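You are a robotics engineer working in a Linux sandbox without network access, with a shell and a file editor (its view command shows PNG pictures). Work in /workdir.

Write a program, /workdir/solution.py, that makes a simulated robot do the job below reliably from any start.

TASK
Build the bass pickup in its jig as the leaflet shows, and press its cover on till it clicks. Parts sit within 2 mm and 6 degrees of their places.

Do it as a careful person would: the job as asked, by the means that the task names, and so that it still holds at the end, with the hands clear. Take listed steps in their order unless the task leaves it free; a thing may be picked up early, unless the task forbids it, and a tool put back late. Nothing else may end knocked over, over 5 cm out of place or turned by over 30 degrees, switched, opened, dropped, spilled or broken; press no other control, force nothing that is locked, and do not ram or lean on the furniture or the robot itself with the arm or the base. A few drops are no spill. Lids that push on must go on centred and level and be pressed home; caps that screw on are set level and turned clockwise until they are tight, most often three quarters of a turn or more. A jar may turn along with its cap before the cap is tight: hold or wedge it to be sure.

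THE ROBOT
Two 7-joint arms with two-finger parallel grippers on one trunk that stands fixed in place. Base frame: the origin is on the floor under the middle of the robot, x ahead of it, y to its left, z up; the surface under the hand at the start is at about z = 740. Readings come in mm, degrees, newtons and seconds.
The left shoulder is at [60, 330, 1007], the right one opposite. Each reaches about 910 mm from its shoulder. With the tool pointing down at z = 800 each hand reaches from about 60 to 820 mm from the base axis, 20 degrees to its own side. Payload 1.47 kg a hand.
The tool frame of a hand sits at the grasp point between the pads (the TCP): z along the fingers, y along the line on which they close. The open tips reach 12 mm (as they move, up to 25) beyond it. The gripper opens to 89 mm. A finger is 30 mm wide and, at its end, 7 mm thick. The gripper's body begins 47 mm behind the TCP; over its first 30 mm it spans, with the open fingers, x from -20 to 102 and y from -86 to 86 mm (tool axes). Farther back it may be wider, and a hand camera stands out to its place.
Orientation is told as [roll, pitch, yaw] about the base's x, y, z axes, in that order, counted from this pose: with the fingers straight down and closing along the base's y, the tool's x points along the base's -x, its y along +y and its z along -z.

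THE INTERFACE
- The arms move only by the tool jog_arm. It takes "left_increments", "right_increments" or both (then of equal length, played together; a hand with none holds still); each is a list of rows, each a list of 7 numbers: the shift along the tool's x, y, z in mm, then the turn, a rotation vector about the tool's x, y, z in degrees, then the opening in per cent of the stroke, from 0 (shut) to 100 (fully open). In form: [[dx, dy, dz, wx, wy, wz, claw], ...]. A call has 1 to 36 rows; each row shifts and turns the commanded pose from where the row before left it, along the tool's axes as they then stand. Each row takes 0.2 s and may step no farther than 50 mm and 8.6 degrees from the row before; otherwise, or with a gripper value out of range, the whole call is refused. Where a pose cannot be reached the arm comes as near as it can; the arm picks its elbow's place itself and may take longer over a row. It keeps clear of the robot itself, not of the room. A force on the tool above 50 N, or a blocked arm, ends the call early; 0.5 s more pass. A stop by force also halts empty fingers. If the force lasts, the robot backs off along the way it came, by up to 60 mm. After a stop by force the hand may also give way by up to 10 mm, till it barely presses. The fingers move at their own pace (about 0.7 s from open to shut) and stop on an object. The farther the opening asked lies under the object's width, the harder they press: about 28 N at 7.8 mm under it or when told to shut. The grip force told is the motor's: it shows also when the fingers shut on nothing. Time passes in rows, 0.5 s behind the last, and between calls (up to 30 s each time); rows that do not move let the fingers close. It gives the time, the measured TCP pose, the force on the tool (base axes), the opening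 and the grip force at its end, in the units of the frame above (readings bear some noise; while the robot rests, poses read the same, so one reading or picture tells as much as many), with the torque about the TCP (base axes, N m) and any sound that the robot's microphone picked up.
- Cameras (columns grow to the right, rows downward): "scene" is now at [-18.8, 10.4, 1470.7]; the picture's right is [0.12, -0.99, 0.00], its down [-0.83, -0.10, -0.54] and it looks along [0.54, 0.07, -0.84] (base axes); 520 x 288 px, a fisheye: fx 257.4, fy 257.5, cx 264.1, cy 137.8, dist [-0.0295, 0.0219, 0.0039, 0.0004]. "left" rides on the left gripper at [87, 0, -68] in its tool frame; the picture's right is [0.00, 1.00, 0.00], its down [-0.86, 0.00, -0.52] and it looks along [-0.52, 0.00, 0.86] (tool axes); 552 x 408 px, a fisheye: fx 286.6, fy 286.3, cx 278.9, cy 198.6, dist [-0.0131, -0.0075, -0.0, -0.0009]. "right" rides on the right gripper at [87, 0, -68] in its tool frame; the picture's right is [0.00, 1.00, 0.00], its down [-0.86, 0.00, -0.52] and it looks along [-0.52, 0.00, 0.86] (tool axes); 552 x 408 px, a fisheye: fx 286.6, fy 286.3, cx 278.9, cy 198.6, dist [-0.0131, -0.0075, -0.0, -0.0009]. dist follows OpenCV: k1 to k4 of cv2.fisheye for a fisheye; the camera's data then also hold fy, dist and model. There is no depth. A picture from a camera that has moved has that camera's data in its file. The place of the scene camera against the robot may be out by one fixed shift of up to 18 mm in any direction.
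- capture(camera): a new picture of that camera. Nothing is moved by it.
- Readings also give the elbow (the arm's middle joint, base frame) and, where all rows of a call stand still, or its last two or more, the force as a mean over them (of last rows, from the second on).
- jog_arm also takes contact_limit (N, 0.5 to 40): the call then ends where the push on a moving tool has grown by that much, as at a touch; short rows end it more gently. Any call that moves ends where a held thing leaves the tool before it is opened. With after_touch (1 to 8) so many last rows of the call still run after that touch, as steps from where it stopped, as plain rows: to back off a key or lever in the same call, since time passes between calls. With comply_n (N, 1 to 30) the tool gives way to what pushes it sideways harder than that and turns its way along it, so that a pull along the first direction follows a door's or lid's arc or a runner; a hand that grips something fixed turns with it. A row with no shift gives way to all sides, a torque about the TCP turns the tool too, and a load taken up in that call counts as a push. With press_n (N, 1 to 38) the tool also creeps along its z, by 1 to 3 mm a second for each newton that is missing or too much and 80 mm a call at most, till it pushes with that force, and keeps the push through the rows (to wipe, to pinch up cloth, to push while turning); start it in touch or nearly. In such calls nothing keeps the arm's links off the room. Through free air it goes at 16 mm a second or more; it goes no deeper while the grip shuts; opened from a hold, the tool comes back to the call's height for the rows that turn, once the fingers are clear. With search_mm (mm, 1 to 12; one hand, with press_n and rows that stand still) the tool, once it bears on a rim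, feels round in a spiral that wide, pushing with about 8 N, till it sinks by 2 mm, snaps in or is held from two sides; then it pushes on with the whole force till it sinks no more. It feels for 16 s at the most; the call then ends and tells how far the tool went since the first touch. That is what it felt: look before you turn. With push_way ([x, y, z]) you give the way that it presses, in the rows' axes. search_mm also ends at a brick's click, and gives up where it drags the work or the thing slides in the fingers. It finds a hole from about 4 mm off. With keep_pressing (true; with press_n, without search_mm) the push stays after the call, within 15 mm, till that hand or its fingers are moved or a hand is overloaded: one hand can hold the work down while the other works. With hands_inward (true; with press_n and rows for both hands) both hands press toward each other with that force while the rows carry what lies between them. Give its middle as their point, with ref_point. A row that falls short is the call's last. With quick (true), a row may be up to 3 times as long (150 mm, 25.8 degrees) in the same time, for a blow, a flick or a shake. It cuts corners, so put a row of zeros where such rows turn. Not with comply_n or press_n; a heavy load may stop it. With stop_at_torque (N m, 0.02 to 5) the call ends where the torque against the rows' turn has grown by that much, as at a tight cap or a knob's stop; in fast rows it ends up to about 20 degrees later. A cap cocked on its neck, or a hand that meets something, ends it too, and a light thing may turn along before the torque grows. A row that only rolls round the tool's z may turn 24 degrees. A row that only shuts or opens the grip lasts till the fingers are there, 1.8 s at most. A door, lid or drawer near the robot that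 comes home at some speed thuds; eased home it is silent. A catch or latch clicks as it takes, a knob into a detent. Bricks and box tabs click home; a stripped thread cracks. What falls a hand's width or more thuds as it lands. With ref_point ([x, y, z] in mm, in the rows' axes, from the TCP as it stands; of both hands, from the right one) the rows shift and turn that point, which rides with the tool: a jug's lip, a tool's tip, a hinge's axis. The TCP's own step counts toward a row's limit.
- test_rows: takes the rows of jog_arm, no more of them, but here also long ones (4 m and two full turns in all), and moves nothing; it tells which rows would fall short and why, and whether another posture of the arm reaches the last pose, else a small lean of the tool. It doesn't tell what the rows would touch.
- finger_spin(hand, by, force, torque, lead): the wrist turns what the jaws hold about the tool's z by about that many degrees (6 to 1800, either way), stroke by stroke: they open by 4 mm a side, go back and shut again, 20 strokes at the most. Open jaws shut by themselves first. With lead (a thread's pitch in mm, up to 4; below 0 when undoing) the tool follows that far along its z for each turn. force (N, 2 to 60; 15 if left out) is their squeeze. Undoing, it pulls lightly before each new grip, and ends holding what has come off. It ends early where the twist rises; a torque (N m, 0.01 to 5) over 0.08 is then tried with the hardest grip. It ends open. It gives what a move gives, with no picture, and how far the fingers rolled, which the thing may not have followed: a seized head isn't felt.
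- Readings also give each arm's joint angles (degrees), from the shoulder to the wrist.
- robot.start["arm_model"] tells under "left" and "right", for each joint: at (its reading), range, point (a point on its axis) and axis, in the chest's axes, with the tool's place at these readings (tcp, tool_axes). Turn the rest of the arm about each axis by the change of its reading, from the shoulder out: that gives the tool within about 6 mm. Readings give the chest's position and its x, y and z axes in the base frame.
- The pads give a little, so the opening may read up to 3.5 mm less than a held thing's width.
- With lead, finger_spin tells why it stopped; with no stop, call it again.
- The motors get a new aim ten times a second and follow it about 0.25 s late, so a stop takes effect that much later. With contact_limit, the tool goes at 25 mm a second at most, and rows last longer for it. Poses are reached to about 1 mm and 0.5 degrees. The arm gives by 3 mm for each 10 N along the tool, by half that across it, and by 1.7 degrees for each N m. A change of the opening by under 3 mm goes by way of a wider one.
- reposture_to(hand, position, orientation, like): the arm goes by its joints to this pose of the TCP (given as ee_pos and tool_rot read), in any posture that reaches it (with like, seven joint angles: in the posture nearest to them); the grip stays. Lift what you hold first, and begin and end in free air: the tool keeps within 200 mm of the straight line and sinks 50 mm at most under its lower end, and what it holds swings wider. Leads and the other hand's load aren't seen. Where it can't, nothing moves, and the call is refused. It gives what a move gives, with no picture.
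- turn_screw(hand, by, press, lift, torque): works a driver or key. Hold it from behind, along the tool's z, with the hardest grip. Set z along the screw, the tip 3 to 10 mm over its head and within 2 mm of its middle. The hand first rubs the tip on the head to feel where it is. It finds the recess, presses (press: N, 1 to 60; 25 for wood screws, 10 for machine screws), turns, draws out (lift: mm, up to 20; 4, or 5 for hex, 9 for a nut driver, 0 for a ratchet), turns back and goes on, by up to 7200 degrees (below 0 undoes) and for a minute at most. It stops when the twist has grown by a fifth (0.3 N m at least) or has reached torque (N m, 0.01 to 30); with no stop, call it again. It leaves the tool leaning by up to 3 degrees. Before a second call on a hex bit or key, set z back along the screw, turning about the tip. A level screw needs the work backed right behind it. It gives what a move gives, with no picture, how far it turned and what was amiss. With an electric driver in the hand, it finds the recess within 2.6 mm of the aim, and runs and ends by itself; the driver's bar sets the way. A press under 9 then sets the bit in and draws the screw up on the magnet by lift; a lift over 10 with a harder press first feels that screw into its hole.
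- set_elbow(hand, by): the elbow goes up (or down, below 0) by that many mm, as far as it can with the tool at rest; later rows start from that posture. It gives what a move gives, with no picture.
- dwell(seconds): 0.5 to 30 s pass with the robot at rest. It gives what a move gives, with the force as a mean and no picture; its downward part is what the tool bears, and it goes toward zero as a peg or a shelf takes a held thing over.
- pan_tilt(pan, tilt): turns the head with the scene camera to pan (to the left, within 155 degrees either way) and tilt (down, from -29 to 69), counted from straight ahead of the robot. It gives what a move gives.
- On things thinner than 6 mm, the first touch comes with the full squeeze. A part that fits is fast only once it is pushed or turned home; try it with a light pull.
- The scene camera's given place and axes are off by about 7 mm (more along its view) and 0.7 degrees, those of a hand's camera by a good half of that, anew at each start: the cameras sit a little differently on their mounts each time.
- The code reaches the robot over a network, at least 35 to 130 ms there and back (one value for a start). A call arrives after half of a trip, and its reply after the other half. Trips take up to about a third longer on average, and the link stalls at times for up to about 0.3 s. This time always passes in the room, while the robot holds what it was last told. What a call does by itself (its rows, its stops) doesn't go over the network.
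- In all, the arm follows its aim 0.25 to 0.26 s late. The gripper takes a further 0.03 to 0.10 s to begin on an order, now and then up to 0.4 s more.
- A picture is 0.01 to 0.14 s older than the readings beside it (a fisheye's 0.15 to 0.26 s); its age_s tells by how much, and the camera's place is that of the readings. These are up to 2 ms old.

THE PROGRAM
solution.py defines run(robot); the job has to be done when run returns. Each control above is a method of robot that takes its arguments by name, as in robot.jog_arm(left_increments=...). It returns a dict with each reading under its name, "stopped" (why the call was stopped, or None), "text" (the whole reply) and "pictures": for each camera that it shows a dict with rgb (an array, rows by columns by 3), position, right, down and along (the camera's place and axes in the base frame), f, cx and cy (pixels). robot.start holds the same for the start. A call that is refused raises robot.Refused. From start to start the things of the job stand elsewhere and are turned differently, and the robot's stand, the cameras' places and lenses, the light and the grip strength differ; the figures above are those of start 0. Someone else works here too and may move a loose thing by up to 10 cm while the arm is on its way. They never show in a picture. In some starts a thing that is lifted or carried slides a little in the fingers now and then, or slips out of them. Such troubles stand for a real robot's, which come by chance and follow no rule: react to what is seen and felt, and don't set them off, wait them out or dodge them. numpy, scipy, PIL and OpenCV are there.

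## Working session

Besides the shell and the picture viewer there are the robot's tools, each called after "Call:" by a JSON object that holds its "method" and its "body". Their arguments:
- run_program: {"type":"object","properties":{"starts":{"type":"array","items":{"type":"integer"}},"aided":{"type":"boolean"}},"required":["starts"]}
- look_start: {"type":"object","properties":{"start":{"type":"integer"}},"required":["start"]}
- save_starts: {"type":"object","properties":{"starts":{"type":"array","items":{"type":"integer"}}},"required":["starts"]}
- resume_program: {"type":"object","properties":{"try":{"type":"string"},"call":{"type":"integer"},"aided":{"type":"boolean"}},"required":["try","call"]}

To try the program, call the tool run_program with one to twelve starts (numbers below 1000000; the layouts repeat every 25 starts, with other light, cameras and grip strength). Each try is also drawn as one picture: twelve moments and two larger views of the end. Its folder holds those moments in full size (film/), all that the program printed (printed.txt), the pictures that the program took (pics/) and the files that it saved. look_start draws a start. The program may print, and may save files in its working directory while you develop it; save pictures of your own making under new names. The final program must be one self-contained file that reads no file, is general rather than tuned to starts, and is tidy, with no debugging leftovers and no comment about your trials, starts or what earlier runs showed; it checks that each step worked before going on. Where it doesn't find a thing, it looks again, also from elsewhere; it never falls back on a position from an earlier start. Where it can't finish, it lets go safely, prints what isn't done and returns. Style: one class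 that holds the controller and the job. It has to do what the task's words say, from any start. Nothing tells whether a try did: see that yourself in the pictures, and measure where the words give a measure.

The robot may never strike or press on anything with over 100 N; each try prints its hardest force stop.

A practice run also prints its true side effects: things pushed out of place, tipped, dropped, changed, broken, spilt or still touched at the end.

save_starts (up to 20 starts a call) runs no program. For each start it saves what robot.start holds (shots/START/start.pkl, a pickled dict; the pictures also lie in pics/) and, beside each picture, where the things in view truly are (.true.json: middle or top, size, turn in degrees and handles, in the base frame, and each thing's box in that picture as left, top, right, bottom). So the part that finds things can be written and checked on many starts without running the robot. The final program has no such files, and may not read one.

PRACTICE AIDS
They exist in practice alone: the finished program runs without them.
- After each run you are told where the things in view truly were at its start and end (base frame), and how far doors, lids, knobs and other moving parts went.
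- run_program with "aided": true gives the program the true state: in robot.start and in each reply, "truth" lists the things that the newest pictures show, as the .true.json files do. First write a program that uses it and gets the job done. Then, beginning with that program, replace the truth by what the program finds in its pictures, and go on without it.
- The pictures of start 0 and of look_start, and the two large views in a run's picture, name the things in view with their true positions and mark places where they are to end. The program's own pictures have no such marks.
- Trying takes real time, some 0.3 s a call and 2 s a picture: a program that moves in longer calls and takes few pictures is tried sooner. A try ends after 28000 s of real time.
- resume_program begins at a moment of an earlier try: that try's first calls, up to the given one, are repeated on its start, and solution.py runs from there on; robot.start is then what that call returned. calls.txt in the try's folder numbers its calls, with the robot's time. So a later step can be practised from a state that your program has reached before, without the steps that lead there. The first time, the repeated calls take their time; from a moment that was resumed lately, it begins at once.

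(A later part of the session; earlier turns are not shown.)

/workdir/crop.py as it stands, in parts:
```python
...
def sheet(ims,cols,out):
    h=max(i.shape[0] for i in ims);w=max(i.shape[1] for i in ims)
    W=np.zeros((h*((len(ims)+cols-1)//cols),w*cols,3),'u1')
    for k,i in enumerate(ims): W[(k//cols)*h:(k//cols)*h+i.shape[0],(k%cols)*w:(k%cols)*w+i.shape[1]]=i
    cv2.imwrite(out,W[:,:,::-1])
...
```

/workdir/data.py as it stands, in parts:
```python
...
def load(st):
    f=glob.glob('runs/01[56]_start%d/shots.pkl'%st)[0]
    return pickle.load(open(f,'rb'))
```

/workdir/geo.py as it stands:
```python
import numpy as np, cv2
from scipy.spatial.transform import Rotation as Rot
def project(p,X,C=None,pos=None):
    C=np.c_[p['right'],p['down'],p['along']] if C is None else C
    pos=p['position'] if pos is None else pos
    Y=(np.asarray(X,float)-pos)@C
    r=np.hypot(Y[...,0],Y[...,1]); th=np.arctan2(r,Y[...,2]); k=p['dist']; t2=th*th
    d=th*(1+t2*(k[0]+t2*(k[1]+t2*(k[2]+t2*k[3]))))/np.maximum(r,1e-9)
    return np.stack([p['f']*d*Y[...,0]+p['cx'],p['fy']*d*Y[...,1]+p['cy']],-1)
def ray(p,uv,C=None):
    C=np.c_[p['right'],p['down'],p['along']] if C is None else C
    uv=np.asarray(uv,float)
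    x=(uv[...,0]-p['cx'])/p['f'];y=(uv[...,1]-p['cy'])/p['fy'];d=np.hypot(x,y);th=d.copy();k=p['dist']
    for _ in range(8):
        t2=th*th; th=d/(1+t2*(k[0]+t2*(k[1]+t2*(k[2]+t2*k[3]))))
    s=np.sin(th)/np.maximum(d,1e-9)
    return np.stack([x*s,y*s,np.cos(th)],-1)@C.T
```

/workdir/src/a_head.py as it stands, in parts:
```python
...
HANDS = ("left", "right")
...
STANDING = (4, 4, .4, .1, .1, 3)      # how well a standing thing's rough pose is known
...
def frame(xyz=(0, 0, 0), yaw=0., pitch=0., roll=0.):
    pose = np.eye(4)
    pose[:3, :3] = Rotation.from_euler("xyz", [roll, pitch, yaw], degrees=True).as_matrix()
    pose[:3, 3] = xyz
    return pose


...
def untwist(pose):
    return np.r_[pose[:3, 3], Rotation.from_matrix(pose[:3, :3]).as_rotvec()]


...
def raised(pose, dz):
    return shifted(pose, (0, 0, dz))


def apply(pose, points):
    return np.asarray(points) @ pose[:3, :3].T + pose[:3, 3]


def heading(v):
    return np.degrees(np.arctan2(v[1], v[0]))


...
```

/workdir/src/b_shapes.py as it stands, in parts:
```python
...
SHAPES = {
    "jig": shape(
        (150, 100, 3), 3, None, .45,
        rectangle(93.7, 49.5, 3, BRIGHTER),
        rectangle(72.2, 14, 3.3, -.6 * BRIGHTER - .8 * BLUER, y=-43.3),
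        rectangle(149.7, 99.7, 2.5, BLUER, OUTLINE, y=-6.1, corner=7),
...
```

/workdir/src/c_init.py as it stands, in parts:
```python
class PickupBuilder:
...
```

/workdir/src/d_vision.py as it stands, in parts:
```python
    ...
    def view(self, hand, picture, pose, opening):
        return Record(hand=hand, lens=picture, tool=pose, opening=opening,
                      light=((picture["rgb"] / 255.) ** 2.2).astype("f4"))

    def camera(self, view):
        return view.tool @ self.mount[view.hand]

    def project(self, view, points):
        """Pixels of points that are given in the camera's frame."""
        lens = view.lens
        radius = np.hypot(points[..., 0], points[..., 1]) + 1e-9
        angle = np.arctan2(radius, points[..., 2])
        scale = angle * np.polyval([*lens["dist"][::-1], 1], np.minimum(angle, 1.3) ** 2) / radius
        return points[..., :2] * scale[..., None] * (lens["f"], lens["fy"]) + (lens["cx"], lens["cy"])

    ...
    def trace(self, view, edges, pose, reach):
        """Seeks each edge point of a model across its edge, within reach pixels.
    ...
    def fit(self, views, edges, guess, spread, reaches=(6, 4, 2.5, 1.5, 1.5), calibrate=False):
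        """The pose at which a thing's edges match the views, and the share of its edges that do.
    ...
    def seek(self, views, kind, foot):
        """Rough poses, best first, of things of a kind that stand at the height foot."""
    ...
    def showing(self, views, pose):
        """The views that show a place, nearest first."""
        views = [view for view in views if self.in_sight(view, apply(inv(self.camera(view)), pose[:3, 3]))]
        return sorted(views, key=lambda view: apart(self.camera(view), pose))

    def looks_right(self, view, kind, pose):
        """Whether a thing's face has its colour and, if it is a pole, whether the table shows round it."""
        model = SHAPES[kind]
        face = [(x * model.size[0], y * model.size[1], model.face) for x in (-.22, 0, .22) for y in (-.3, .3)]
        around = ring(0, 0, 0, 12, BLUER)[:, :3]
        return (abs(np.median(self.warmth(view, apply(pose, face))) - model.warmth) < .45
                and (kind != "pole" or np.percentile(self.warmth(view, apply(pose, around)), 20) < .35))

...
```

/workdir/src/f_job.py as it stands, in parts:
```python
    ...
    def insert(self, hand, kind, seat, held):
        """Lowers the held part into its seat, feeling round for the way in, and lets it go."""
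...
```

```bash
cd /workdir; cat src/f_job.py src/dev_run.py; cat vt.py data.py crop.py; ls runs
```

```text
    # ------------------------------------------------------------------ handling

    def take(self, plan):
        """Grips a part and lifts it. Returns its pose in the tool's frame."""
        item, hand, width = plan.item, plan.hand, SHAPES[plan.item.kind].size[1]
        self.travel(hand, raised(plan.pose, TRAVEL_Z - plan.pose[2, 3]), STROKE)
        views = [self.look(hand)]
        if not self.still_there(views, item):
            raise Setback(f"the {item.kind} is no longer where it was")
        grasp = self.taking(hand, item, plan.held)[1]
        if grasp is None:
            raise Setback(f"the {item.kind} cannot be gripped as planned")
        turn = frame(yaw=heading((inv(item.pose) @ grasp @ plan.held)[:3, 0]))
        self.travel(hand, raised(grasp, self.table(hand) + 32 - self.lowest(grasp, width)), width + 6)
        if not self.still_there([self.look(hand)], item):
            raise Setback(f"the {item.kind} is no longer where it was")
        stands = self.level(item.pose) @ turn
        grasp = stands @ inv(plan.held)
        self.go(hand, raised(grasp, self.aim[hand][2, 3] - grasp[2, 3] - 4), step=3)
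        if self.feel(hand, grasp, step=1.5):
            raise Setback(f"the fingers met something beside the {item.kind}")
        self.set_fingers(hand, 0)
        if not width - 4.5 < self.opening(hand) < width + 1.5:
            raise Setback(f"the fingers missed the {item.kind}")
        held = inv(self.pose(hand)) @ stands
        held[1, 3] = 0
        self.things.remove(item)
        self.go(hand, raised(self.aim[hand], 6), step=2, rest=0)
        return held

    def level(self, pose):
        return frame(pose[:3, 3], heading(pose[:3, 0]))

    def lowest(self, pose, opening):
        """The height of the fingers' lowest corner."""
        return apply(pose, [(x, 0, fingertip(opening)) for x in (-13, 13)])[:, 2].min()

    def see_held(self, hand, kind, held):
        """The held part's pose in the tool's frame, as the camera shows it."""
        view = self.look(hand)
        pose, match = self.fit([view], HELD[kind], view.tool @ held, (1.5, .3, .6, 1, 3, .5))
        if match < .5:
            raise Setback(f"the {kind} does not show in the fingers")
        return inv(view.tool) @ pose

    def insert(self, hand, kind, seat, held):
        """Lowers the held part into its seat, feeling round for the way in, and lets it go."""
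        part, jig, width = PARTS[kind], self.jig[hand], SHAPES[kind].size[1]
        pose = self.seating(hand, kind, seat, held)[1]
        if pose is None:
            raise Setback(f"the seat of the {kind} is out of reach")
        turn = round(heading((inv(jig @ seat) @ pose @ held)[:3, 0]) / 90) * 90
        goal = jig @ seat @ frame(yaw=turn)
        hover = raised(goal, part.entry + 7 - seat[2, 3])
        if kind == "pole":
            self.travel(hand, self.over_wood(hand, raised(hover, 4) @ inv(held), held))
        else:
            self.travel(hand, hover @ inv(held))
        held = self.see_held(hand, kind, held)
        self.go(hand, hover @ inv(held), step=15)
        floor = jig[2, 3] + (27 if kind == "pole" else 0)
        end = max(-1, floor - self.lowest(goal @ inv(held), width))
        height = part.entry + 3 - seat[2, 3]
        for x, y in FEELING:
            aside = goal @ frame((x, y, 0)) @ inv(held)
            self.go(hand, raised(aside, height), step=2)
            touched = self.feel(hand, raised(aside, end))
            reached = (self.pose(hand) @ held)[2, 3]
            if touched:
                self.move(hand, raised(self.aim[hand], .5 if reached < jig[2, 3] + part.sunk else 3), step=1.5, rest=0)
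            if reached < jig[2, 3] + part.sunk:
                return self.set_fingers(hand, width + 6)
            height = reached + 3 - goal[2, 3]
        raise Setback(f"the {kind} does not go into its seat")

    def over_wood(self, hand, pose, held):
        """Shifts a tool pose so that the held pole shows against the jig's bare margin."""
        jig = self.jig[hand]
        eye, middle = (apply(inv(jig) @ pose, point) for point in (self.mount[hand][:3, 3], apply(held, (0, 0, 12))))
        sight = middle - eye
        behind = middle + sight * (3 - middle[2]) / sight[2]
        spot = (0, 34) if abs(sight[0]) > abs(sight[1]) else (61 * np.sign(apply(inv(jig), SHOULDER[hand])[0]), -8)
        return shifted(pose, jig[:3, :3] @ (np.r_[spot, 3] - behind))

    def inspect(self, hand, kind, seat):
        """Looks at a part that was just let go. Returns its pose in the jig's frame, or None if it doesn't show."""
        self.go(hand, raised(self.aim[hand], 10), step=3, rest=0)
        self.rise(hand, self.jig[hand][2, 3] + 65)
        self.set_fingers(hand, STROKE)
        view, jig = self.look(hand), self.jig[hand]
        spread = (.3, .3, 3, .1, .1, .1) if kind == "pole" else (2, 2, 2, 2, 2, 2)
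        pose, match = self.fit([view], SEATED[kind], jig @ seat, spread)
        return inv(jig) @ pose if match > .5 else None

    def seat_of(self, place):
        """A part's seat in the jig's frame, going by where the parts under it lie."""
        kind = STEPS[len(self.built)][0]
        if kind == "pole":
            coil = self.level(self.built[2 + (place[1] < 0)].pose)
            return frame((*apply(coil, (place[0], 0, 0))[:2], place[2]))
        if self.built:
            plate = self.level(self.built[0].pose)
            return raised(plate, -plate[2, 3]) @ frame(place)
        return frame(place)

    def press_cover(self):
        """Presses on the cover's margins, with rising force, till it clicks."""
        cover = self.built[-1].pose
        options = [(self.stance(hand, [self.jig[hand] @ self.level(cover) @ tool((0, 0, 20 + fingertip(37)), turn) for turn in (0, 180)],
                                37, self.obstacles(self.jig[hand])), hand) for hand in HANDS]
        (_, pose), hand = min(options, key=lambda option: option[0][0] + self.parked[option[1]])
        self.travel(hand, raised(pose, 6), 37)
        self.heard = ""
        self.feel(hand, raised(pose, -3))
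        for force in (6, 10, 15, 22, 30):
            if "snap" in self.heard or "click" in self.heard:
                break
            self.move(hand, rest=6, press_n=force)
        self.rise(hand)
        return "snap" in self.heard or "click" in self.heard

    # ------------------------------------------------------------------ the job

    def step(self):
        kind, place = STEPS[len(self.built)]
        seat = self.seat_of(place)
        plans = [self.plan(item, seat) for item in self.things if item.kind == kind]
        plan = min(filter(None, plans), key=lambda plan: plan.cost, default=None)
        if not plan or not plan.direct:
            raise Setback(f"no way to take the {kind}")
        held = self.take(plan)
        self.insert(plan.hand, kind, seat, held)
        pose = self.inspect(plan.hand, kind, seat)
        if pose is None:
            raise Setback(f"the {kind} does not show in its seat")
        self.built.append(thing(kind, pose))

    def build(self):
        for hand in HANDS:
            self.park(hand)
        self.find_jig()
        self.survey()
        while len(self.built) < len(STEPS):
            self.step()
        print("clicked", self.press_cover())
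        for hand in HANDS:
            self.park(hand)


import pickle, time, traceback
np.set_printoptions(precision=2,suppress=True,linewidth=220)
NAME=dict(holder='pole holder',cover='pickup cover',baseplate='pickup baseplate',rest='magnet rest',coil='wound coil',pole='pole piece',bar='ferrite bar',leaflet='leaflet')
def six(P): return np.r_[P[:3,3],np.degrees(untwist(inv(frame(yaw=heading(P[:3,0])))@P)[3:5]),heading(P[:3,0])]
def txt(a):
    if isinstance(a,np.ndarray) and a.shape==(4,4): return str(six(a))
    if isinstance(a,Record): return '<'+' '.join('%s=%s'%(k,txt(v)) for k,v in vars(a).items() if k not in('lens','light'))+'>'
    if isinstance(a,(list,tuple)): return '['+', '.join(txt(v) for v in a)+']' if len(a)<20 else '[%d]'%len(a)
    if isinstance(a,np.ndarray): return str(a) if a.size<13 else 'arr%s'%(a.shape,)
    if isinstance(a,float): return '%.2f'%a
    return str(a)
class Dev(PickupBuilder):
    def say(s,*a): s.logf.write('%6.1f '%s.readings['time']+' '.join(txt(v) for v in a)+'\n');s.logf.flush()
    def __init__(s,robot):
        s.logf=open('log.txt','w');s.shots=[];s.fits=[];s.quiet=0
        super().__init__(robot)
    def call(s,control,**k):
        o=super().call(control,**k)
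        if (o.get('stopped') and 'as much as was asked' not in o['stopped']) or o.get('heard') or any('out of reach' in q for q in o):
            s.say('  !!',control,o.get('stopped'),o.get('heard'),[(q,o[q]) for q in o if 'out of reach' in q],*[(h,o[h+'_ee_pos'],o[h+'_opening']) for h in HANDS if not s.parked[h]])
        return o
    def look(s,hand):
        s.call("dwell",seconds=.5);o=s.robot.capture(camera=hand)
        v=s.view(hand,o['pictures'][hand],s.pose(hand),s.opening(hand));v.n=len(s.shots)
        s.truth=o.get('truth') or []
        s.shots.append((hand,v.lens,v.tool,v.opening,s.truth));return v
    def fit(s,views,edges,guess,spread,*a,**k):
        P,q=super().fit(views,edges,guess,spread,*a,**k)
        if not s.quiet:
            name=[n+':'+kk for n,d in (('T',{x:m.edges for x,m in SHAPES.items()}),('H',HELD),('S',SEATED),('',{'hole':HOLE})) for kk,e in d.items() if e is edges] or ['?:?']
            near=[t for t in s.truth if t['name']==NAME.get(name[0].split(':')[1]) and norm(np.subtract(t['centre'][:2],P[:2,3]))<12]
            s.say('    fit',name[0],[v.n for v in views],P,'q',q,'d',six(inv(guess)@P),*[(t['centre'][:2],t['foot_top_z'][0],t['yaw'],t['tilt']) for t in near[:1]])
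            s.fits.append((name[0],[v.n for v in views],guess,P,q))
        return P,q
    def find(s,*a,**k):
        s.quiet+=1
        try: r=super().find(*a,**k)
        finally: s.quiet-=1
        s.say('  find',a[1],a[2],[np.round(six(i.pose)[[0,1,5]]) for i in r]);return r
    def feel(s,hand,goal,*a,**k):
        r=super().feel(hand,goal,*a,**k)
        s.say('    feel',r,'at',s.pose(hand)[:3,3],'miss',s.pose(hand)[:3,3]-goal[:3,3],'F',s.readings[hand+'_wrist_force']);return r
def logged(name):
    f=getattr(PickupBuilder,name)
    def g(s,*a,**k):
        s.say(name,*a)
        try: r=f(s,*a,**k)
        except Setback as e: s.say('SETBACK in',name,e);raise
        if r is not None: s.say(' ->',name,r)
        return r
    setattr(Dev,name,g)
for n in 'survey take see_held insert inspect press_cover drag relay put_down nudge recover right_up'.split():
    if hasattr(PickupBuilder,n): logged(n)
def run(robot):
    b=Dev(robot);t=time.time()
    try: b.build()
    except Exception as e:
        b.say(traceback.format_exc());print('EXC',repr(e))
    print('built',len(b.built),'robot time',b.readings['time'],'real',round(time.time()-t))
    pickle.dump((b.shots,b.fits,b.mount,b.jig),open('shots.pkl','wb'))
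import time,sys,pickle
from data import load
def build(files,extra=''):
    src=''.join(open('src/'+f+'.py').read() for f in files)+extra
    g={};exec(compile(src,'built','exec'),g);open('built','w').write(src);return g
G=build(['a_head','b_shapes','dev_init','c_motion','d_vision']);globals().update(G)
np.set_printoptions(precision=2,suppress=True,linewidth=200)
def mount_of(p,P):
    C=np.eye(4);u,_,vt=np.linalg.svd(np.c_[p['right'],p['down'],p['along']]);C[:3,:3]=u@vt;C[:3,3]=p['position']
    return inv(P)@C
def setup(s):
    S,st,T=load(s)
    b=PickupBuilder.__new__(PickupBuilder)
    b.mount={h:mount_of(p,tool(pos,r[2],r[1],r[0])) for h,(p,pos,r) in st.items()}
    V=[b.view(h,p,P,o) for n,h,p,P,o,_ in S]
    return b,V[:10],V[10:],T
def show(P): return np.r_[P[:3,3],np.degrees(untwist(P)[3:5]),heading(P[:3,0])]
def overlay(b,v,kind,P,size=(540,400),reach=1.5,pad=12):
    own,pts,sl,off=b.trace(v,SHAPES[kind].edges,P,reach)
    if not len(pts): return np.zeros((size[1],size[0],3),'u1')
    q=b.project(v,pts);lo=q.min(0)-pad;hi=q.max(0)+pad;k=min(size[0]/(hi-lo)[0],size[1]/(hi-lo)[1])
    im=cv2.warpAffine((255*v.light**.35).astype('u1'),np.array([[k,0,-lo[0]*k],[0,k,-lo[1]*k]]),size,flags=cv2.INTER_CUBIC)
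    for a,d in zip(q,off): cv2.circle(im,tuple(np.round((a-lo)*k*4).astype(int)),5,(0,255,0) if abs(d)<.6 else (255,0,0) if np.isfinite(d) else (0,0,255),-1,cv2.LINE_AA,2)
    return im[::-1,::-1].copy()
def residuals(b,items,kind,groups,reach=2.5):
    """items: (view,pose); groups: name->fn(edge rows)->mask; prints the regression on normal and z shift"""
    E=SHAPES[kind].edges
    for name,fn in groups.items():
        e=E[fn(E)];A=[];y=[];n=0
        for bb,v,P in items:
            own,pts,sl,off=bb.trace(v,e,P,reach)
            if not len(own): continue
            R=(inv(bb.camera(v))@P)[:3,:3]
            idx=[np.flatnonzero((e[:,:3]==o).all(1))[0] for o in own]
            A.append(np.c_[((sl@R)*e[idx,3:6]).sum(1),(sl@R)[:,2]]);y.append(off)
        if not A: continue
        A=np.vstack(A);y=np.concatenate(y);ok=np.isfinite(y);A=A[ok];y=y[ok];w=np.ones(len(y))
        for _ in range(5):
            c=np.linalg.solve(A.T*w@A+1e-3*np.eye(2),A.T*w@y);w=1/(1+((y-A@c)/.4)**2)
        print('%-12s n=%d found %.2f  dn only %.2f | dn %.2f dz %.2f  mad %.2f'%(name,len(ok),ok.mean(),np.median(y/A[:,0]),*c,np.median(abs(y-A@c))))
def calibrated(s):
    b,SV,JV,T=setup(s);J=np.array(T['pole holder'][0]['centre'])+[-10,190,12]
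    P=frame(J,-90);b.jig={}
    for h in HANDS:
        V=[v for v in JV+SV if v.hand==h and apart(b.camera(v),P)<230]
        b.jig[h],q=b.fit(V,'jig',P,(10,10,3,.05,.05,3),(16,12,8,5,3,2,1.5,1.5),True)
        b.q=q
    return b,SV,JV,T,J
import pickle,glob,numpy as np
def load(st):
    f=glob.glob('runs/01[56]_start%d/shots.pkl'%st)[0]
    return pickle.load(open(f,'rb'))
import pickle,numpy as np,cv2,sys
from geo import *
def cam(p,he):
    C=np.c_[p['right'],p['down'],p['along']]
    u,_,vt=np.linalg.svd(C);C=u@vt
    return C@Rot.from_rotvec(np.radians(he[3:6])).as_matrix(), p['position']+C@np.array(he[:3])
def look(p,he,T,w=130,h=80,res=0.14,gain=1.0):
    # virtual pinhole aimed at T
    C,pos=cam(p,he);T=np.array(T,float)
    z=T-pos;z/=np.linalg.norm(z);x=-C[:,0]+z*(z@C[:,0]);x/=np.linalg.norm(x);y=np.cross(z,x)
    gx=np.arange(-w/2,w/2,res);gy=np.arange(-h/2,h/2,res)
    X=T+gx[None,:,None]*x+gy[:,None,None]*y
    uv=project(p,X,C,pos).astype('f4')
    im=cv2.remap(p['rgb'],uv[...,0],uv[...,1],cv2.INTER_CUBIC)
    return np.clip(255*(im/255.)**gain,0,255).astype('u1')
def sheet(ims,cols,out):
    h=max(i.shape[0] for i in ims);w=max(i.shape[1] for i in ims)
    W=np.zeros((h*((len(ims)+cols-1)//cols),w*cols,3),'u1')
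    for k,i in enumerate(ims): W[(k//cols)*h:(k//cols)*h+i.shape[0],(k%cols)*w:(k%cols)*w+i.shape[1]]=i
    cv2.imwrite(out,W[:,:,::-1])
def load(f): return {s[0]:s for s in pickle.load(open(f,'rb'))}
def ortho(p,he,c,yaw,w,h,res=0.15,gain=1.,grid=10):
    C,pos=cam(p,he);a=np.radians(yaw)
    u=np.array([np.cos(a),np.sin(a),0]);v=np.array([np.sin(a),-np.cos(a),0])
    gx=np.arange(-w/2,w/2,res);gy=np.arange(-h/2,h/2,res)
    X=np.array(c,float)+gx[None,:,None]*u+gy[:,None,None]*v
    uv=project(p,X,C,pos).astype('f4')
    im=cv2.remap(p['rgb'],uv[...,0],uv[...,1],cv2.INTER_CUBIC)
    im=np.clip(255*(im/255.)**gain,0,255).astype('u1')
    if grid:
        for x in np.arange(-200,201,grid):
            for y in np.arange(-200,201,grid):
                cv2.circle(im,(int(round((x+w/2)/res)),int(round((y+h/2)/res))),2 if x and y else 3,(255,0,0) if x and y else (0,255,0),-1)
    return im
HR=[0.238,4.028,0.945,-0.419,0.769,0.285]
002_start0
003_start0
004_start0
005_start0
006_start0
007_start0
008_start0
009_start0
010_start0
011_start0
012_start0
013_start0
014_start0
015_start26
016_start25
016_start27
016_start28
016_start29
016_start30
016_start31
016_start32
016_start33
016_start34
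016_start35
016_start36
017_start26
```

```bash
cd /workdir; cat runs/017_start26/log.txt | cut -c1-260; ls runs/017_start26; cat runs/017_start26/printed.txt | head -30
```

```text
  12.9   find jig 1 [[681. -45. -90.]]
  49.4     fit T:jig [1, 2, 3, 4, 5] [674.89 -39.64 759.28  -0.02   0.   -89.91] q 0.93 d [-5.78 -5.82 -1.05 -0.03  0.01  0.53]
  93.4     fit T:jig [6, 7, 8, 9, 10] [675.1  -39.66 758.71   0.02   0.   -89.73] q 0.96 d [ 0.02  0.21 -0.57  0.04  0.    0.18]
  93.4 survey
 136.4   find holder 1 [[ 685. -230.   90.]]
 136.4   find cover 1 [[ 516. -146.  166.]]
 136.4   find baseplate 1 [[536. 199.  72.]]
 136.4   find rest 1 [[515. -15.  90.]]
 136.4   find coil 2 [[599. 105.  18.], [702. 106.  89.]]
 136.4   find pole 8 [[746. -72.  -0.], [ 506. -360.   -0.], [ 767. -276.    0.], [ 726. -375.    0.], [ 606. -268.   -0.], [ 766. -186.    0.], [600.  44.  -0.]]
 136.4     fit T:bar [15, 11, 16] [515.58 -15.08 754.16  -0.     0.01  89.68] q 0.85 d [ 0.04 -0.21 -0.05  0.   -0.   -0.05] [[515.00, -15.00], 754.00, -90.00, 0]
 136.4   find leaflet 1 [[ 848. -105.  -78.]]
 136.4  -> survey False
 136.4 take <item=<kind=baseplate pose=[536.1  199.12 741.6    0.02   0.02  71.72]> hand=right held=[  9.     0.    26.22 180.     0.   180.  ] pose=[ 533.29  190.58  767.82 -179.98    0.     71.72] direct=True cost=8.23>
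 152.5     fit T:baseplate [19] [536.43 199.5  740.79   0.02  -0.01  71.89] q 0.94 d [ 0.47 -0.2  -0.8   0.   -0.03  0.18] [[536.00, 199.00], 740.00, -108.00, 0]
 155.6     fit T:baseplate [20] [536.35 199.4  740.63   0.03  -0.02  71.94] q 0.92 d [-0.12  0.04 -0.16  0.01 -0.01  0.05] [[536.00, 199.00], 740.00, -108.00, 0]
 160.9     feel False at [532.7 191.2 766.6] miss [-0.86  0.36 -0.25] F [0.00, 0.00, 0.10]
 163.7  -> take [   8.99    0.     26.34 -179.9    -0.   -179.84]
 163.7 insert right baseplate [0. 0. 0. 0. 0. 0.] [   8.99    0.     26.34 -179.9    -0.   -179.84]
 170.9 see_held right baseplate [   8.99    0.     26.34 -179.9    -0.   -179.84]
 172.0     fit H:baseplate [21] [674.99 -39.45 768.58  -0.2   -0.25 -89.79] q 0.84 d [ 0.25  0.07 -0.45 -0.2  -0.25  0.17] [[675.00, -40.00], 768.00, -90.00, 0]
 172.0  -> see_held [  8.74   0.07  26.79 179.9    0.   179.99]
 177.0     feel True at [675.3 -47.7 786.3] miss [0.28 0.72 1.81] F [-0.60, -0.20, 0.70]
 179.2 inspect right baseplate [0. 0. 0. 0. 0. 0.]
 185.8     fit H:baseplate [22] [675.51 -39.16 758.91   0.02  -0.22 -89.66] q 0.94 d [-0.5   0.41  0.2   0.   -0.22  0.07] [[675.00, -39.00], 759.00, -90.00, 0]
 185.8  -> inspect [-0.5   0.41  0.2   0.   -0.22  0.07]
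 185.8 take <item=<kind=bar pose=[515.58 -15.08 754.16  -0.     0.01  89.68]> hand=right held=[ -0.     0.    27.69 180.     0.   180.  ] pose=[515.58 -15.08 781.85 180.     0.    89.68] direct=True cost=6.92>
 192.9     fit T:bar [23] [515.51 -14.4  754.3   -0.     0.02  90.05] q 0.84 d [0.68 0.08 0.13 0.   0.01 0.37] [[515.00, -15.00], 754.00, -90.00, 0]
 195.8     fit T:bar [24] [515.35 -14.83 754.23  -0.     0.01  89.75] q 0.81 d [-0.43  0.16 -0.07  0.   -0.01 -0.3 ] [[515.00, -15.00], 754.00, -90.00, 0]
 199.5     feel False at [515.6 -15.2 781.8] miss [ 0.25 -0.37 -0.12] F [0.50, 0.50, -0.50]
 202.1  -> take [   0.42    0.     27.47  180.     -0.   -179.95]
 202.1 insert right bar [-0.5   0.41  2.    0.    0.    0.07] [   0.42    0.     27.47  180.     -0.   -179.95]
 208.5 see_held right bar [   0.42    0.     27.47  180.     -0.   -179.95]
 209.6     fit H:bar [25] [675.8  -39.25 770.83   0.35  -0.14 -89.39] q 0.51 d [ 0.37 -0.24 -0.    0.25 -0.24  0.26] [[676.00, -40.00], 770.00, -90.00, 0]
 209.6  -> see_held [   0.05   -0.24   27.47 -179.75    0.    179.79]
 214.8     feel True at [675.7 -38.7 789. ] miss [-0.17  0.58  1.82] F [0.20, 0.00, 1.40]
 217.2 inspect right bar [-0.5   0.41  2.    0.    0.    0.07]
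 224.2     fit H:bar [26] [675.49 -38.77 762.3    0.15   1.48 -89.96] q 0.79 d [-0.38 -0.01  1.59  0.14  1.47 -0.3 ] [[676.00, -39.00], 761.00, -90.00, 0]
 224.2  -> inspect [-0.88  0.4   3.59  0.14  1.47 -0.23]
 224.2 take <item=<kind=coil pose=[598.67 104.68 740.76   0.01   0.02  17.67]> hand=right held=[ -0.     0.    33.56 180.     0.   180.  ] pose=[ 598.68  104.68  774.32 -179.99    0.     17.67] direct=True cost=3.58>
 232.6     fit T:coil [27] [599.27 104.45 740.78   0.01   0.    17.74] q 0.95 d [ 0.51 -0.41  0.03 -0.   -0.02  0.07] [[599.00, 104.00], 740.00, 18.00, 0]
 235.5     fit T:coil [28] [599.42 104.36 740.9    0.01  -0.02  17.82] q 0.94 d [ 0.11 -0.13  0.11 -0.   -0.02  0.08] [[599.00, 104.00], 740.00, 18.00, 0]
 240.2     feel False at [599.8 103.8 774.8] miss [ 0.38 -0.56  0.34] F [0.10, 0.70, -0.40]
 242.8  -> take [  -0.01    0.     33.91 -179.7    -0.    179.88]
 242.8 insert right coil [-0.51 11.91  8.    0.    0.    0.07] [  -0.01    0.     33.91 -179.7    -0.    179.88]
 251.9 see_held right coil [  -0.01    0.     33.91 -179.7    -0.    179.88]
 253.0     fit H:coil [29] [687.02 -38.75 787.3   -0.14   0.19 -89.62] q 0.91 d [-0.06  0.14 -0.19 -0.24 -0.01  0.06] [[687.00, -39.00], 786.00, 90.00, 0]
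 253.0  -> see_held [   0.05    0.14   34.1  -179.94   -0.    179.82]
 260.3     feel True at [686.9 -39.  801.6] miss [0.01 0.03 1.79] F [-0.50, 0.40, 1.30]
 262.5 inspect right coil [-0.51 11.91  8.    0.    0.    0.07]
 269.8     fit H:coil [30] [686.95 -39.2  767.35  -0.15  -0.14 -89.61] q 0.93 d [ 0.1  -0.06  0.64 -0.16 -0.14  0.05] [[687.00, -40.00], 767.00, 90.00, 0]
 269.8  -> inspect [-0.41 11.85  8.64 -0.16 -0.14  0.12]
 269.8 take <item=<kind=coil pose=[702.09 105.73 741.08   0.01   0.01  89.27]> hand=left held=[  9.     0.    33.56 180.     0.   180.  ] pose=[702.2  114.74 774.65 179.99  -0.   -90.73] direct=True cost=6.57>
 281.6     fit T:coil [31] [702.61 104.95 741.11   0.01   0.02  89.25] q 0.92 d [-0.77 -0.53  0.03 -0.    0.01 -0.02] [[702.00, 105.00], 740.00, -91.00, 0]
 284.5     fit T:coil [32] [702.37 104.73 741.18   0.01   0.02  89.23] q 0.92 d [-0.23  0.24  0.07 -0.    0.   -0.03] [[702.00, 105.00], 740.00, -91.00, 0]
 289.2     feel False at [702.6 113.8 774.1] miss [ 0.11  0.07 -0.65] F [0.10, -0.50, 0.10]
 292.0  -> take [   8.86    0.     33.35 -180.      0.   -179.93]
 292.0 insert left coil [ -0.48 -11.09   8.     0.     0.     0.07] [   8.86    0.     33.35 -180.      0.   -179.93]
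 298.0 see_held left coil [   8.86    0.     33.35 -180.      0.   -179.93]
 299.1     fit H:coil [33] [663.84 -37.61 787.28  -0.43  -0.44  89.91] q 0.93 d [ 0.29  0.12 -0.15 -0.33 -0.14 -0.02] [[664.00, -37.00], 786.00, -90.00, 0]
 299.1  -> see_held [   8.56    0.12   33.5   179.67    0.   -179.9 ]
 305.4     feel True at [664.  -30.5 805. ] miss [-0.08 -0.09  5.26] F [0.10, -0.40, 0.50]
 307.6 inspect left coil [ -0.48 -11.09   8.     0.     0.     0.07]
 313.2     fit H:coil [34] [663.77 -39.41 767.93   0.03   0.27 -89.91] q 0.89 d [ 0.24 -0.03  0.64  0.06  0.27 -0.07] [[664.00, -39.00], 767.00, -90.00, 0]
 313.2  -> inspect [ -0.25 -11.12   8.64   0.06   0.27   0.  ]
 313.2 take <item=<kind=pole pose=[ 506.49 -359.5   740.37   -0.01   -0.     -0.01]> hand=right held=[ -0.     0.    41.94 180.     0.   180.  ] pose=[ 506.49 -359.49  782.3   179.99   -0.     -0.01] direct=True cost=4.09>
 326.3     fit T:pole [35] [ 505.96 -359.73  740.33   -0.02    0.01   -0.2 ] q 0.93 d [-0.53 -0.23 -0.03 -0.01  0.01 -0.19] [[505.00, -360.00], 740.00, -45.00, 0]
 329.3     fit T:pole [36] [ 506.09 -359.98  740.27   -0.02    0.     -0.39] q 0.81 d [ 0.13 -0.24 -0.07  0.   -0.   -0.19] [[505.00, -360.00], 740.00, -45.00, 0]
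 332.9     feel False at [ 505.9 -359.7  781.3] miss [-0.19  0.28 -0.9 ] F [0.70, -0.90, 0.30]
 334.3 Traceback (most recent call last):
  File "solution.py", line 864, in run
    try: b.build()
         ~~~~~~~^^
  File "solution.py", line 803, in build
    self.step()
    ~~~~~~~~~^^
  File "solution.py", line 790, in step
    held = self.take(plan)
  File "solution.py", line 855, in g
    try: r=f(s,*a,**k)
           ~^^^^^^^^^^
  File "solution.py", line 686, in take
    self.things.remove(item)
    ~~~~~~~~~~~~~~~~~~^^^^^^
ValueError: The truth value of an array with more than one element is ambiguous. Use a.any() or a.all()

calls.txt
film
film.png
log.txt
pics
printed.txt
shots.pkl
solution.py
EXC ValueError('The truth value of an array with more than one element is ambiguous. Use a.any() or a.all()')
built 4 robot time 334.3 real 222
```

View /workdir/start0/pics/000_scene.png

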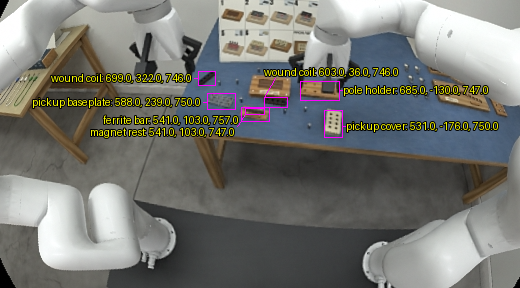

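```bash
cd /workdir; sed -i 's/        self.things.remove(item)/        self.things = [other for other in self.things if other is not item]/' src/f_job.py
cat > /tmp/r.py <<'E'
import sys;sys.path.insert(0,'/workdir')
from data import load
import numpy as np
for s in range(25,37):
    S,st,T=load(s)
    J=np.array(T['pole holder'][0]['centre'][:2])+[-10,190]
    print(s,'J',J,{k:[tuple((np.array(t['centre'][:2])-J).astype(int)) for t in v] for k,v in T.items() if k in('pole piece',)})
    print('    ',{k[-5:]:[tuple((np.array(t['centre'][:2])-J).astype(int).tolist()) for t in v] for k,v in T.items() if k not in('pole piece','pole holder')})
E
python3 /tmp/r.py | sed 's/np.int64//g; s/[()]//g' | cut -c1-400
```

```text
25 J [675.  60.] {'pole piece': [-184, 155, 8, 132, -100, -135, 84, 55, -172, -150, -4, 201, -117, -63, -83, 99]}
     {'plate': [-87, 178], 'e bar': [-134, 43], ' coil': [-72, -24, 24, 262], 'cover': [-144, -236], ' rest': [-134, 43], 'aflet': [248, 33], 'chine': [80, -634, 80, -696, 162, -634]}
26 J [675. -40.] {'pole piece': [16, -354, 51, -335, 91, -236, -69, -228, -75, 83, 91, -146, 72, -32, -170, -320]}
     {'plate': [-139, 239], 'e bar': [-160, 25], ' coil': [-76, 144, 27, 145], 'cover': [-160, -107], ' rest': [-160, 25], 'aflet': [265, -46], 'chine': [81, -634, 163, -634]}
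27 J [575.  60.] {'pole piece': [-66, -211, -154, -82, 67, -137, 100, 28, -209, 87, 174, -232, -118, -108, 41, -299]}
     {'plate': [-129, 165], 'e bar': [-116, 11], ' coil': [46, 252, 61, 145], 'cover': [-159, -226], ' rest': [-116, 11], 'aflet': [261, 34], 'chine': [80, -634, 81, -696, 162, -634]}
28 J [625.  10.] {'pole piece': [-119, -4, -151, -208, -43, -372, 72, -85, -56, -198, -82, 112, -101, -195, 56, 14]}
     {'plate': [-107, 192], 'e bar': [-184, 24], ' coil': [36, 224, 26, 131], 'cover': [-123, -113], ' rest': [-184, 24], 'aflet': [260, 4], 'chine': [80, -634, 81, -696, 162, -634]}
29 J [675.  10.] {'pole piece': [-88, 8, -83, 101, -73, -313, -43, -313, -179, 57, -93, -274, -154, -232, -224, -89]}
     {'plate': [-167, 147], 'e bar': [-158, -33], ' coil': [-58, 211, 65, 176], 'cover': [-105, -152], ' rest': [-158, -33], 'aflet': [264, -14], 'chine': [80, -634, 162, -634]}
30 J [625.  60.] {'pole piece': [-74, -150, -181, -133, -94, -178, -10, -301, -120, 55, 117, -253, 81, -159, 45, -287]}
     {'plate': [-164, 220], 'e bar': [-161, -24], ' coil': [-79, -53, -110, 111], 'cover': [-83, -289], ' rest': [-161, -24], 'chine': [80, -634, 81, -696, 162, -634], 'aflet': [269, -47]}
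31 J [625.  10.] {'pole piece': [107, -17, 103, -173, 116, -65, -84, -70, 108, 21, 113, -127, 115, -326, 51, 29]}
     {'plate': [-10, 130], 'e bar': [-117, 68], ' coil': [-192, -43, -147, 172], 'cover': [-105, -139], ' rest': [-117, 68], 'aflet': [250, -70], 'chine': [80, -634, 81, -696, 162, -634]}
32 J [575. 110.] {'pole piece': [-106, -139, -28, -87, 87, -257, 66, -340, -73, -230, -176, -74, 86, -148, 49, -15]}
     {'plate': [-154, 267], 'e bar': [-104, -25], ' coil': [-39, 167, -119, 112], 'cover': [-147, -288], ' rest': [-104, -25], 'aflet': [227, -9], 'chine': [80, -634, 80, -696, 162, -634]}
33 J [675.  10.] {'pole piece': [-127, -319, -68, -117, -211, -35, -113, 52, 78, -130, 89, 118, -119, 95, -6, -339]}
     {'plate': [-120, 254], 'e bar': [-140, -21], ' coil': [-26, 147, -174, 119], 'cover': [-156, -168], ' rest': [-140, -21], 'aflet': [246, -91], 'chine': [80, -634, 162, -634]}
34 J [675. 110.] {'pole piece': [-59, -150, 23, -320, -98, -235, -199, -44, 62, -11, -148, -216, -80, -13, -62, -48]}
     {'plate': [88, 81], 'e bar': [-134, 6], ' coil': [-123, 114, 3, 215], 'cover': [-157, -123], ' rest': [-134, 6], 'aflet': [242, 17], 'chine': [80, -634, 162, -634, 80, -696]}
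35 J [675.  60.] {'pole piece': [-211, 116, -57, -199, -94, -36, -63, -156, -83, -92, 75, -88, -172, -117, 80, 27]}
     {'plate': [-116, 203], 'e bar': [-144, -38], ' coil': [32, 296, -129, 83], 'cover': [-138, -244], ' rest': [-144, -38], 'aflet': [235, -47], 'chine': [80, -634, 80, -696, 162, -634]}
36 J [625. -40.] {'pole piece': [86, -367, -116, -14, -84, -230, -154, -127, -61, 125, 20, 96, -122, -232, 93, 36]}
     {'plate': [-133, 67], 'e bar': [-103, -96], ' coil': [-104, 214, 85, 242], 'cover': [-91, -330], ' rest': [-103, -96], 'aflet': [263, 28], 'chine': [81, -634]}
```

```bash
cd /workdir; cat > vt.py <<'E'
import time,sys,pickle,glob
def build(files,extra=''):
    src=''.join(open('/workdir/src/'+f+'.py').read() for f in files)+extra
    g={};open('/workdir/built','w').write(src);exec(compile(src,'/workdir/built','exec'),g);return g
G=build(['a_head','b_shapes','c_init','c_motion','d_vision','e_plan','f_job']);globals().update(G)
np.set_printoptions(precision=2,suppress=True,linewidth=200)
from crop import sheet
def opened(run):
    shots,fits,mount,jig=pickle.load(open(glob.glob('/workdir/runs/%s*/shots.pkl'%run)[0],'rb'))[:4]
    b=PickupBuilder.__new__(PickupBuilder);b.mount=mount;b.jig=jig;b.built=[];b.things=[];b.parked={h:False for h in HANDS}
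    V=[b.view(h,p,P,o) for h,p,P,o,_ in shots]
    for i,v in enumerate(V): v.n=i;v.truth=shots[i][4]
    return b,V,fits
def show(P): return np.r_[P[:3,3],np.degrees(untwist(inv(frame(yaw=heading(P[:3,0])))@P)[3:5]),heading(P[:3,0])]
def raw(v): return (255*v.light**.4).astype('u1')[::-1,::-1].copy()
def overlay(b,v,edges,P,size=(540,400),reach=1.5,pad=12,dots=True):
    own,pts,sl,off=b.trace(v,edges,P,reach)
    if not len(pts): return np.zeros((size[1],size[0],3),'u1')
    q=b.project(v,pts);lo=q.min(0)-pad;hi=q.max(0)+pad;k=min(size[0]/(hi-lo)[0],size[1]/(hi-lo)[1])
    im=cv2.warpAffine((255*v.light**.35).astype('u1'),np.array([[k,0,-lo[0]*k],[0,k,-lo[1]*k]]),size,flags=cv2.INTER_CUBIC)
    if dots:
      for a,d in zip(q,off): cv2.circle(im,tuple(np.round((a-lo)*k*4).astype(int)),5,(0,255,0) if abs(d)<.6 else (255,0,0) if np.isfinite(d) else (0,0,255),-1,cv2.LINE_AA,2)
    return im[::-1,::-1].copy()
def zoom(b,v,X,half=40,size=320):
    q=b.project(v,apply(inv(b.camera(v)),np.array(X,float)));k=size/2/half
    return cv2.warpAffine((255*v.light**.35).astype('u1'),np.array([[k,0,-(q[0]-half)*k],[0,k,-(q[1]-half)*k]]),(size,size),flags=cv2.INTER_CUBIC)[::-1,::-1].copy()
E
cat > t.py <<'E'
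from vt import *
b,V,F=opened('017')
SV=V[11:19]
for v in SV: print(v.n,v.hand,b.camera(v)[:3,3],b.camera(v)[:3,2])
c=b.seek(SV,'pole',740)
for P,s in c[:20]:
    near=b.showing(SV,raised(P,24))[:3]
    if not near: continue
    Q,m=b.fit(near,SHAPES['pole'].edges,P,STANDING)
    print(P[:2,3],'%.2f %.2f'%(s,m),[v.n for v in near],b.looks_right(near[0],'pole',Q))
sheet([raw(v) for v in SV],3,'v/a.png')
E
python3 t.py
```

```text
11 right [ 564.58 -110.64  999.76] [-0.3  -0.14 -0.94]
12 right [ 745.61 -109.7   999.26] [-0.1  -0.04 -0.99]
13 right [ 744.81 -300.49  999.48] [-0.11 -0.01 -0.99]
14 right [ 563.88 -299.63  999.24] [-0.33 -0.02 -0.94]
15 left [565.44  49.81 999.06] [-0.3   0.16 -0.94]
16 left [565.36 240.92 999.76] [-0.33  0.05 -0.94]
17 left [745.21 240.48 999.1 ] [-0.12  0.01 -0.99]
18 left [744.7   50.6  999.27] [-0.11  0.04 -0.99]
[746.38 -71.49] 0.97 0.82 [12, 18, 13] True
[ 506.38 -359.49] 0.96 0.91 [14, 11] True
[ 765.88 -275.49] 0.96 0.72 [13, 12, 18] True
[ 690.88 -393.99] 0.96 0.56 [13, 12, 11] True
[ 725.38 -374.49] 0.95 0.56 [13, 12, 11] True
[ 606.88 -267.99] 0.95 0.62 [14, 13, 11] True
[ 765.88 -185.49] 0.93 0.72 [12, 13, 18] True
[599.38  44.01] 0.93 0.81 [15, 18, 11] True
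[ 707.38 -102.99] 0.89 0.34 [12, 18, 13] False
[630.88  23.01] 0.85 0.25 [15, 18, 12] False
[707.38  23.01] 0.85 0.34 [18, 12, 17] False
[ 629.38 -102.99] 0.80 0.24 [11, 12, 18] False
[627.88 -12.99] 0.75 0.35 [17, 14, 13] False
[635.38 -72.99] 0.74 0.26 [11, 12, 18] False
[885.88  59.01] 0.71 0.22 [18, 17] False
[884.38  35.01] 0.71 0.28 [18, 17] False
[932.38 122.01] 0.70 0.30 [18] False
[626.38 -72.99] 0.70 0.20 [11, 12, 18] False
[885.88  47.01] 0.69 0.28 [18, 17] False
[626.38 -48.99] 0.69 0.25 [11, 14, 13] True
```

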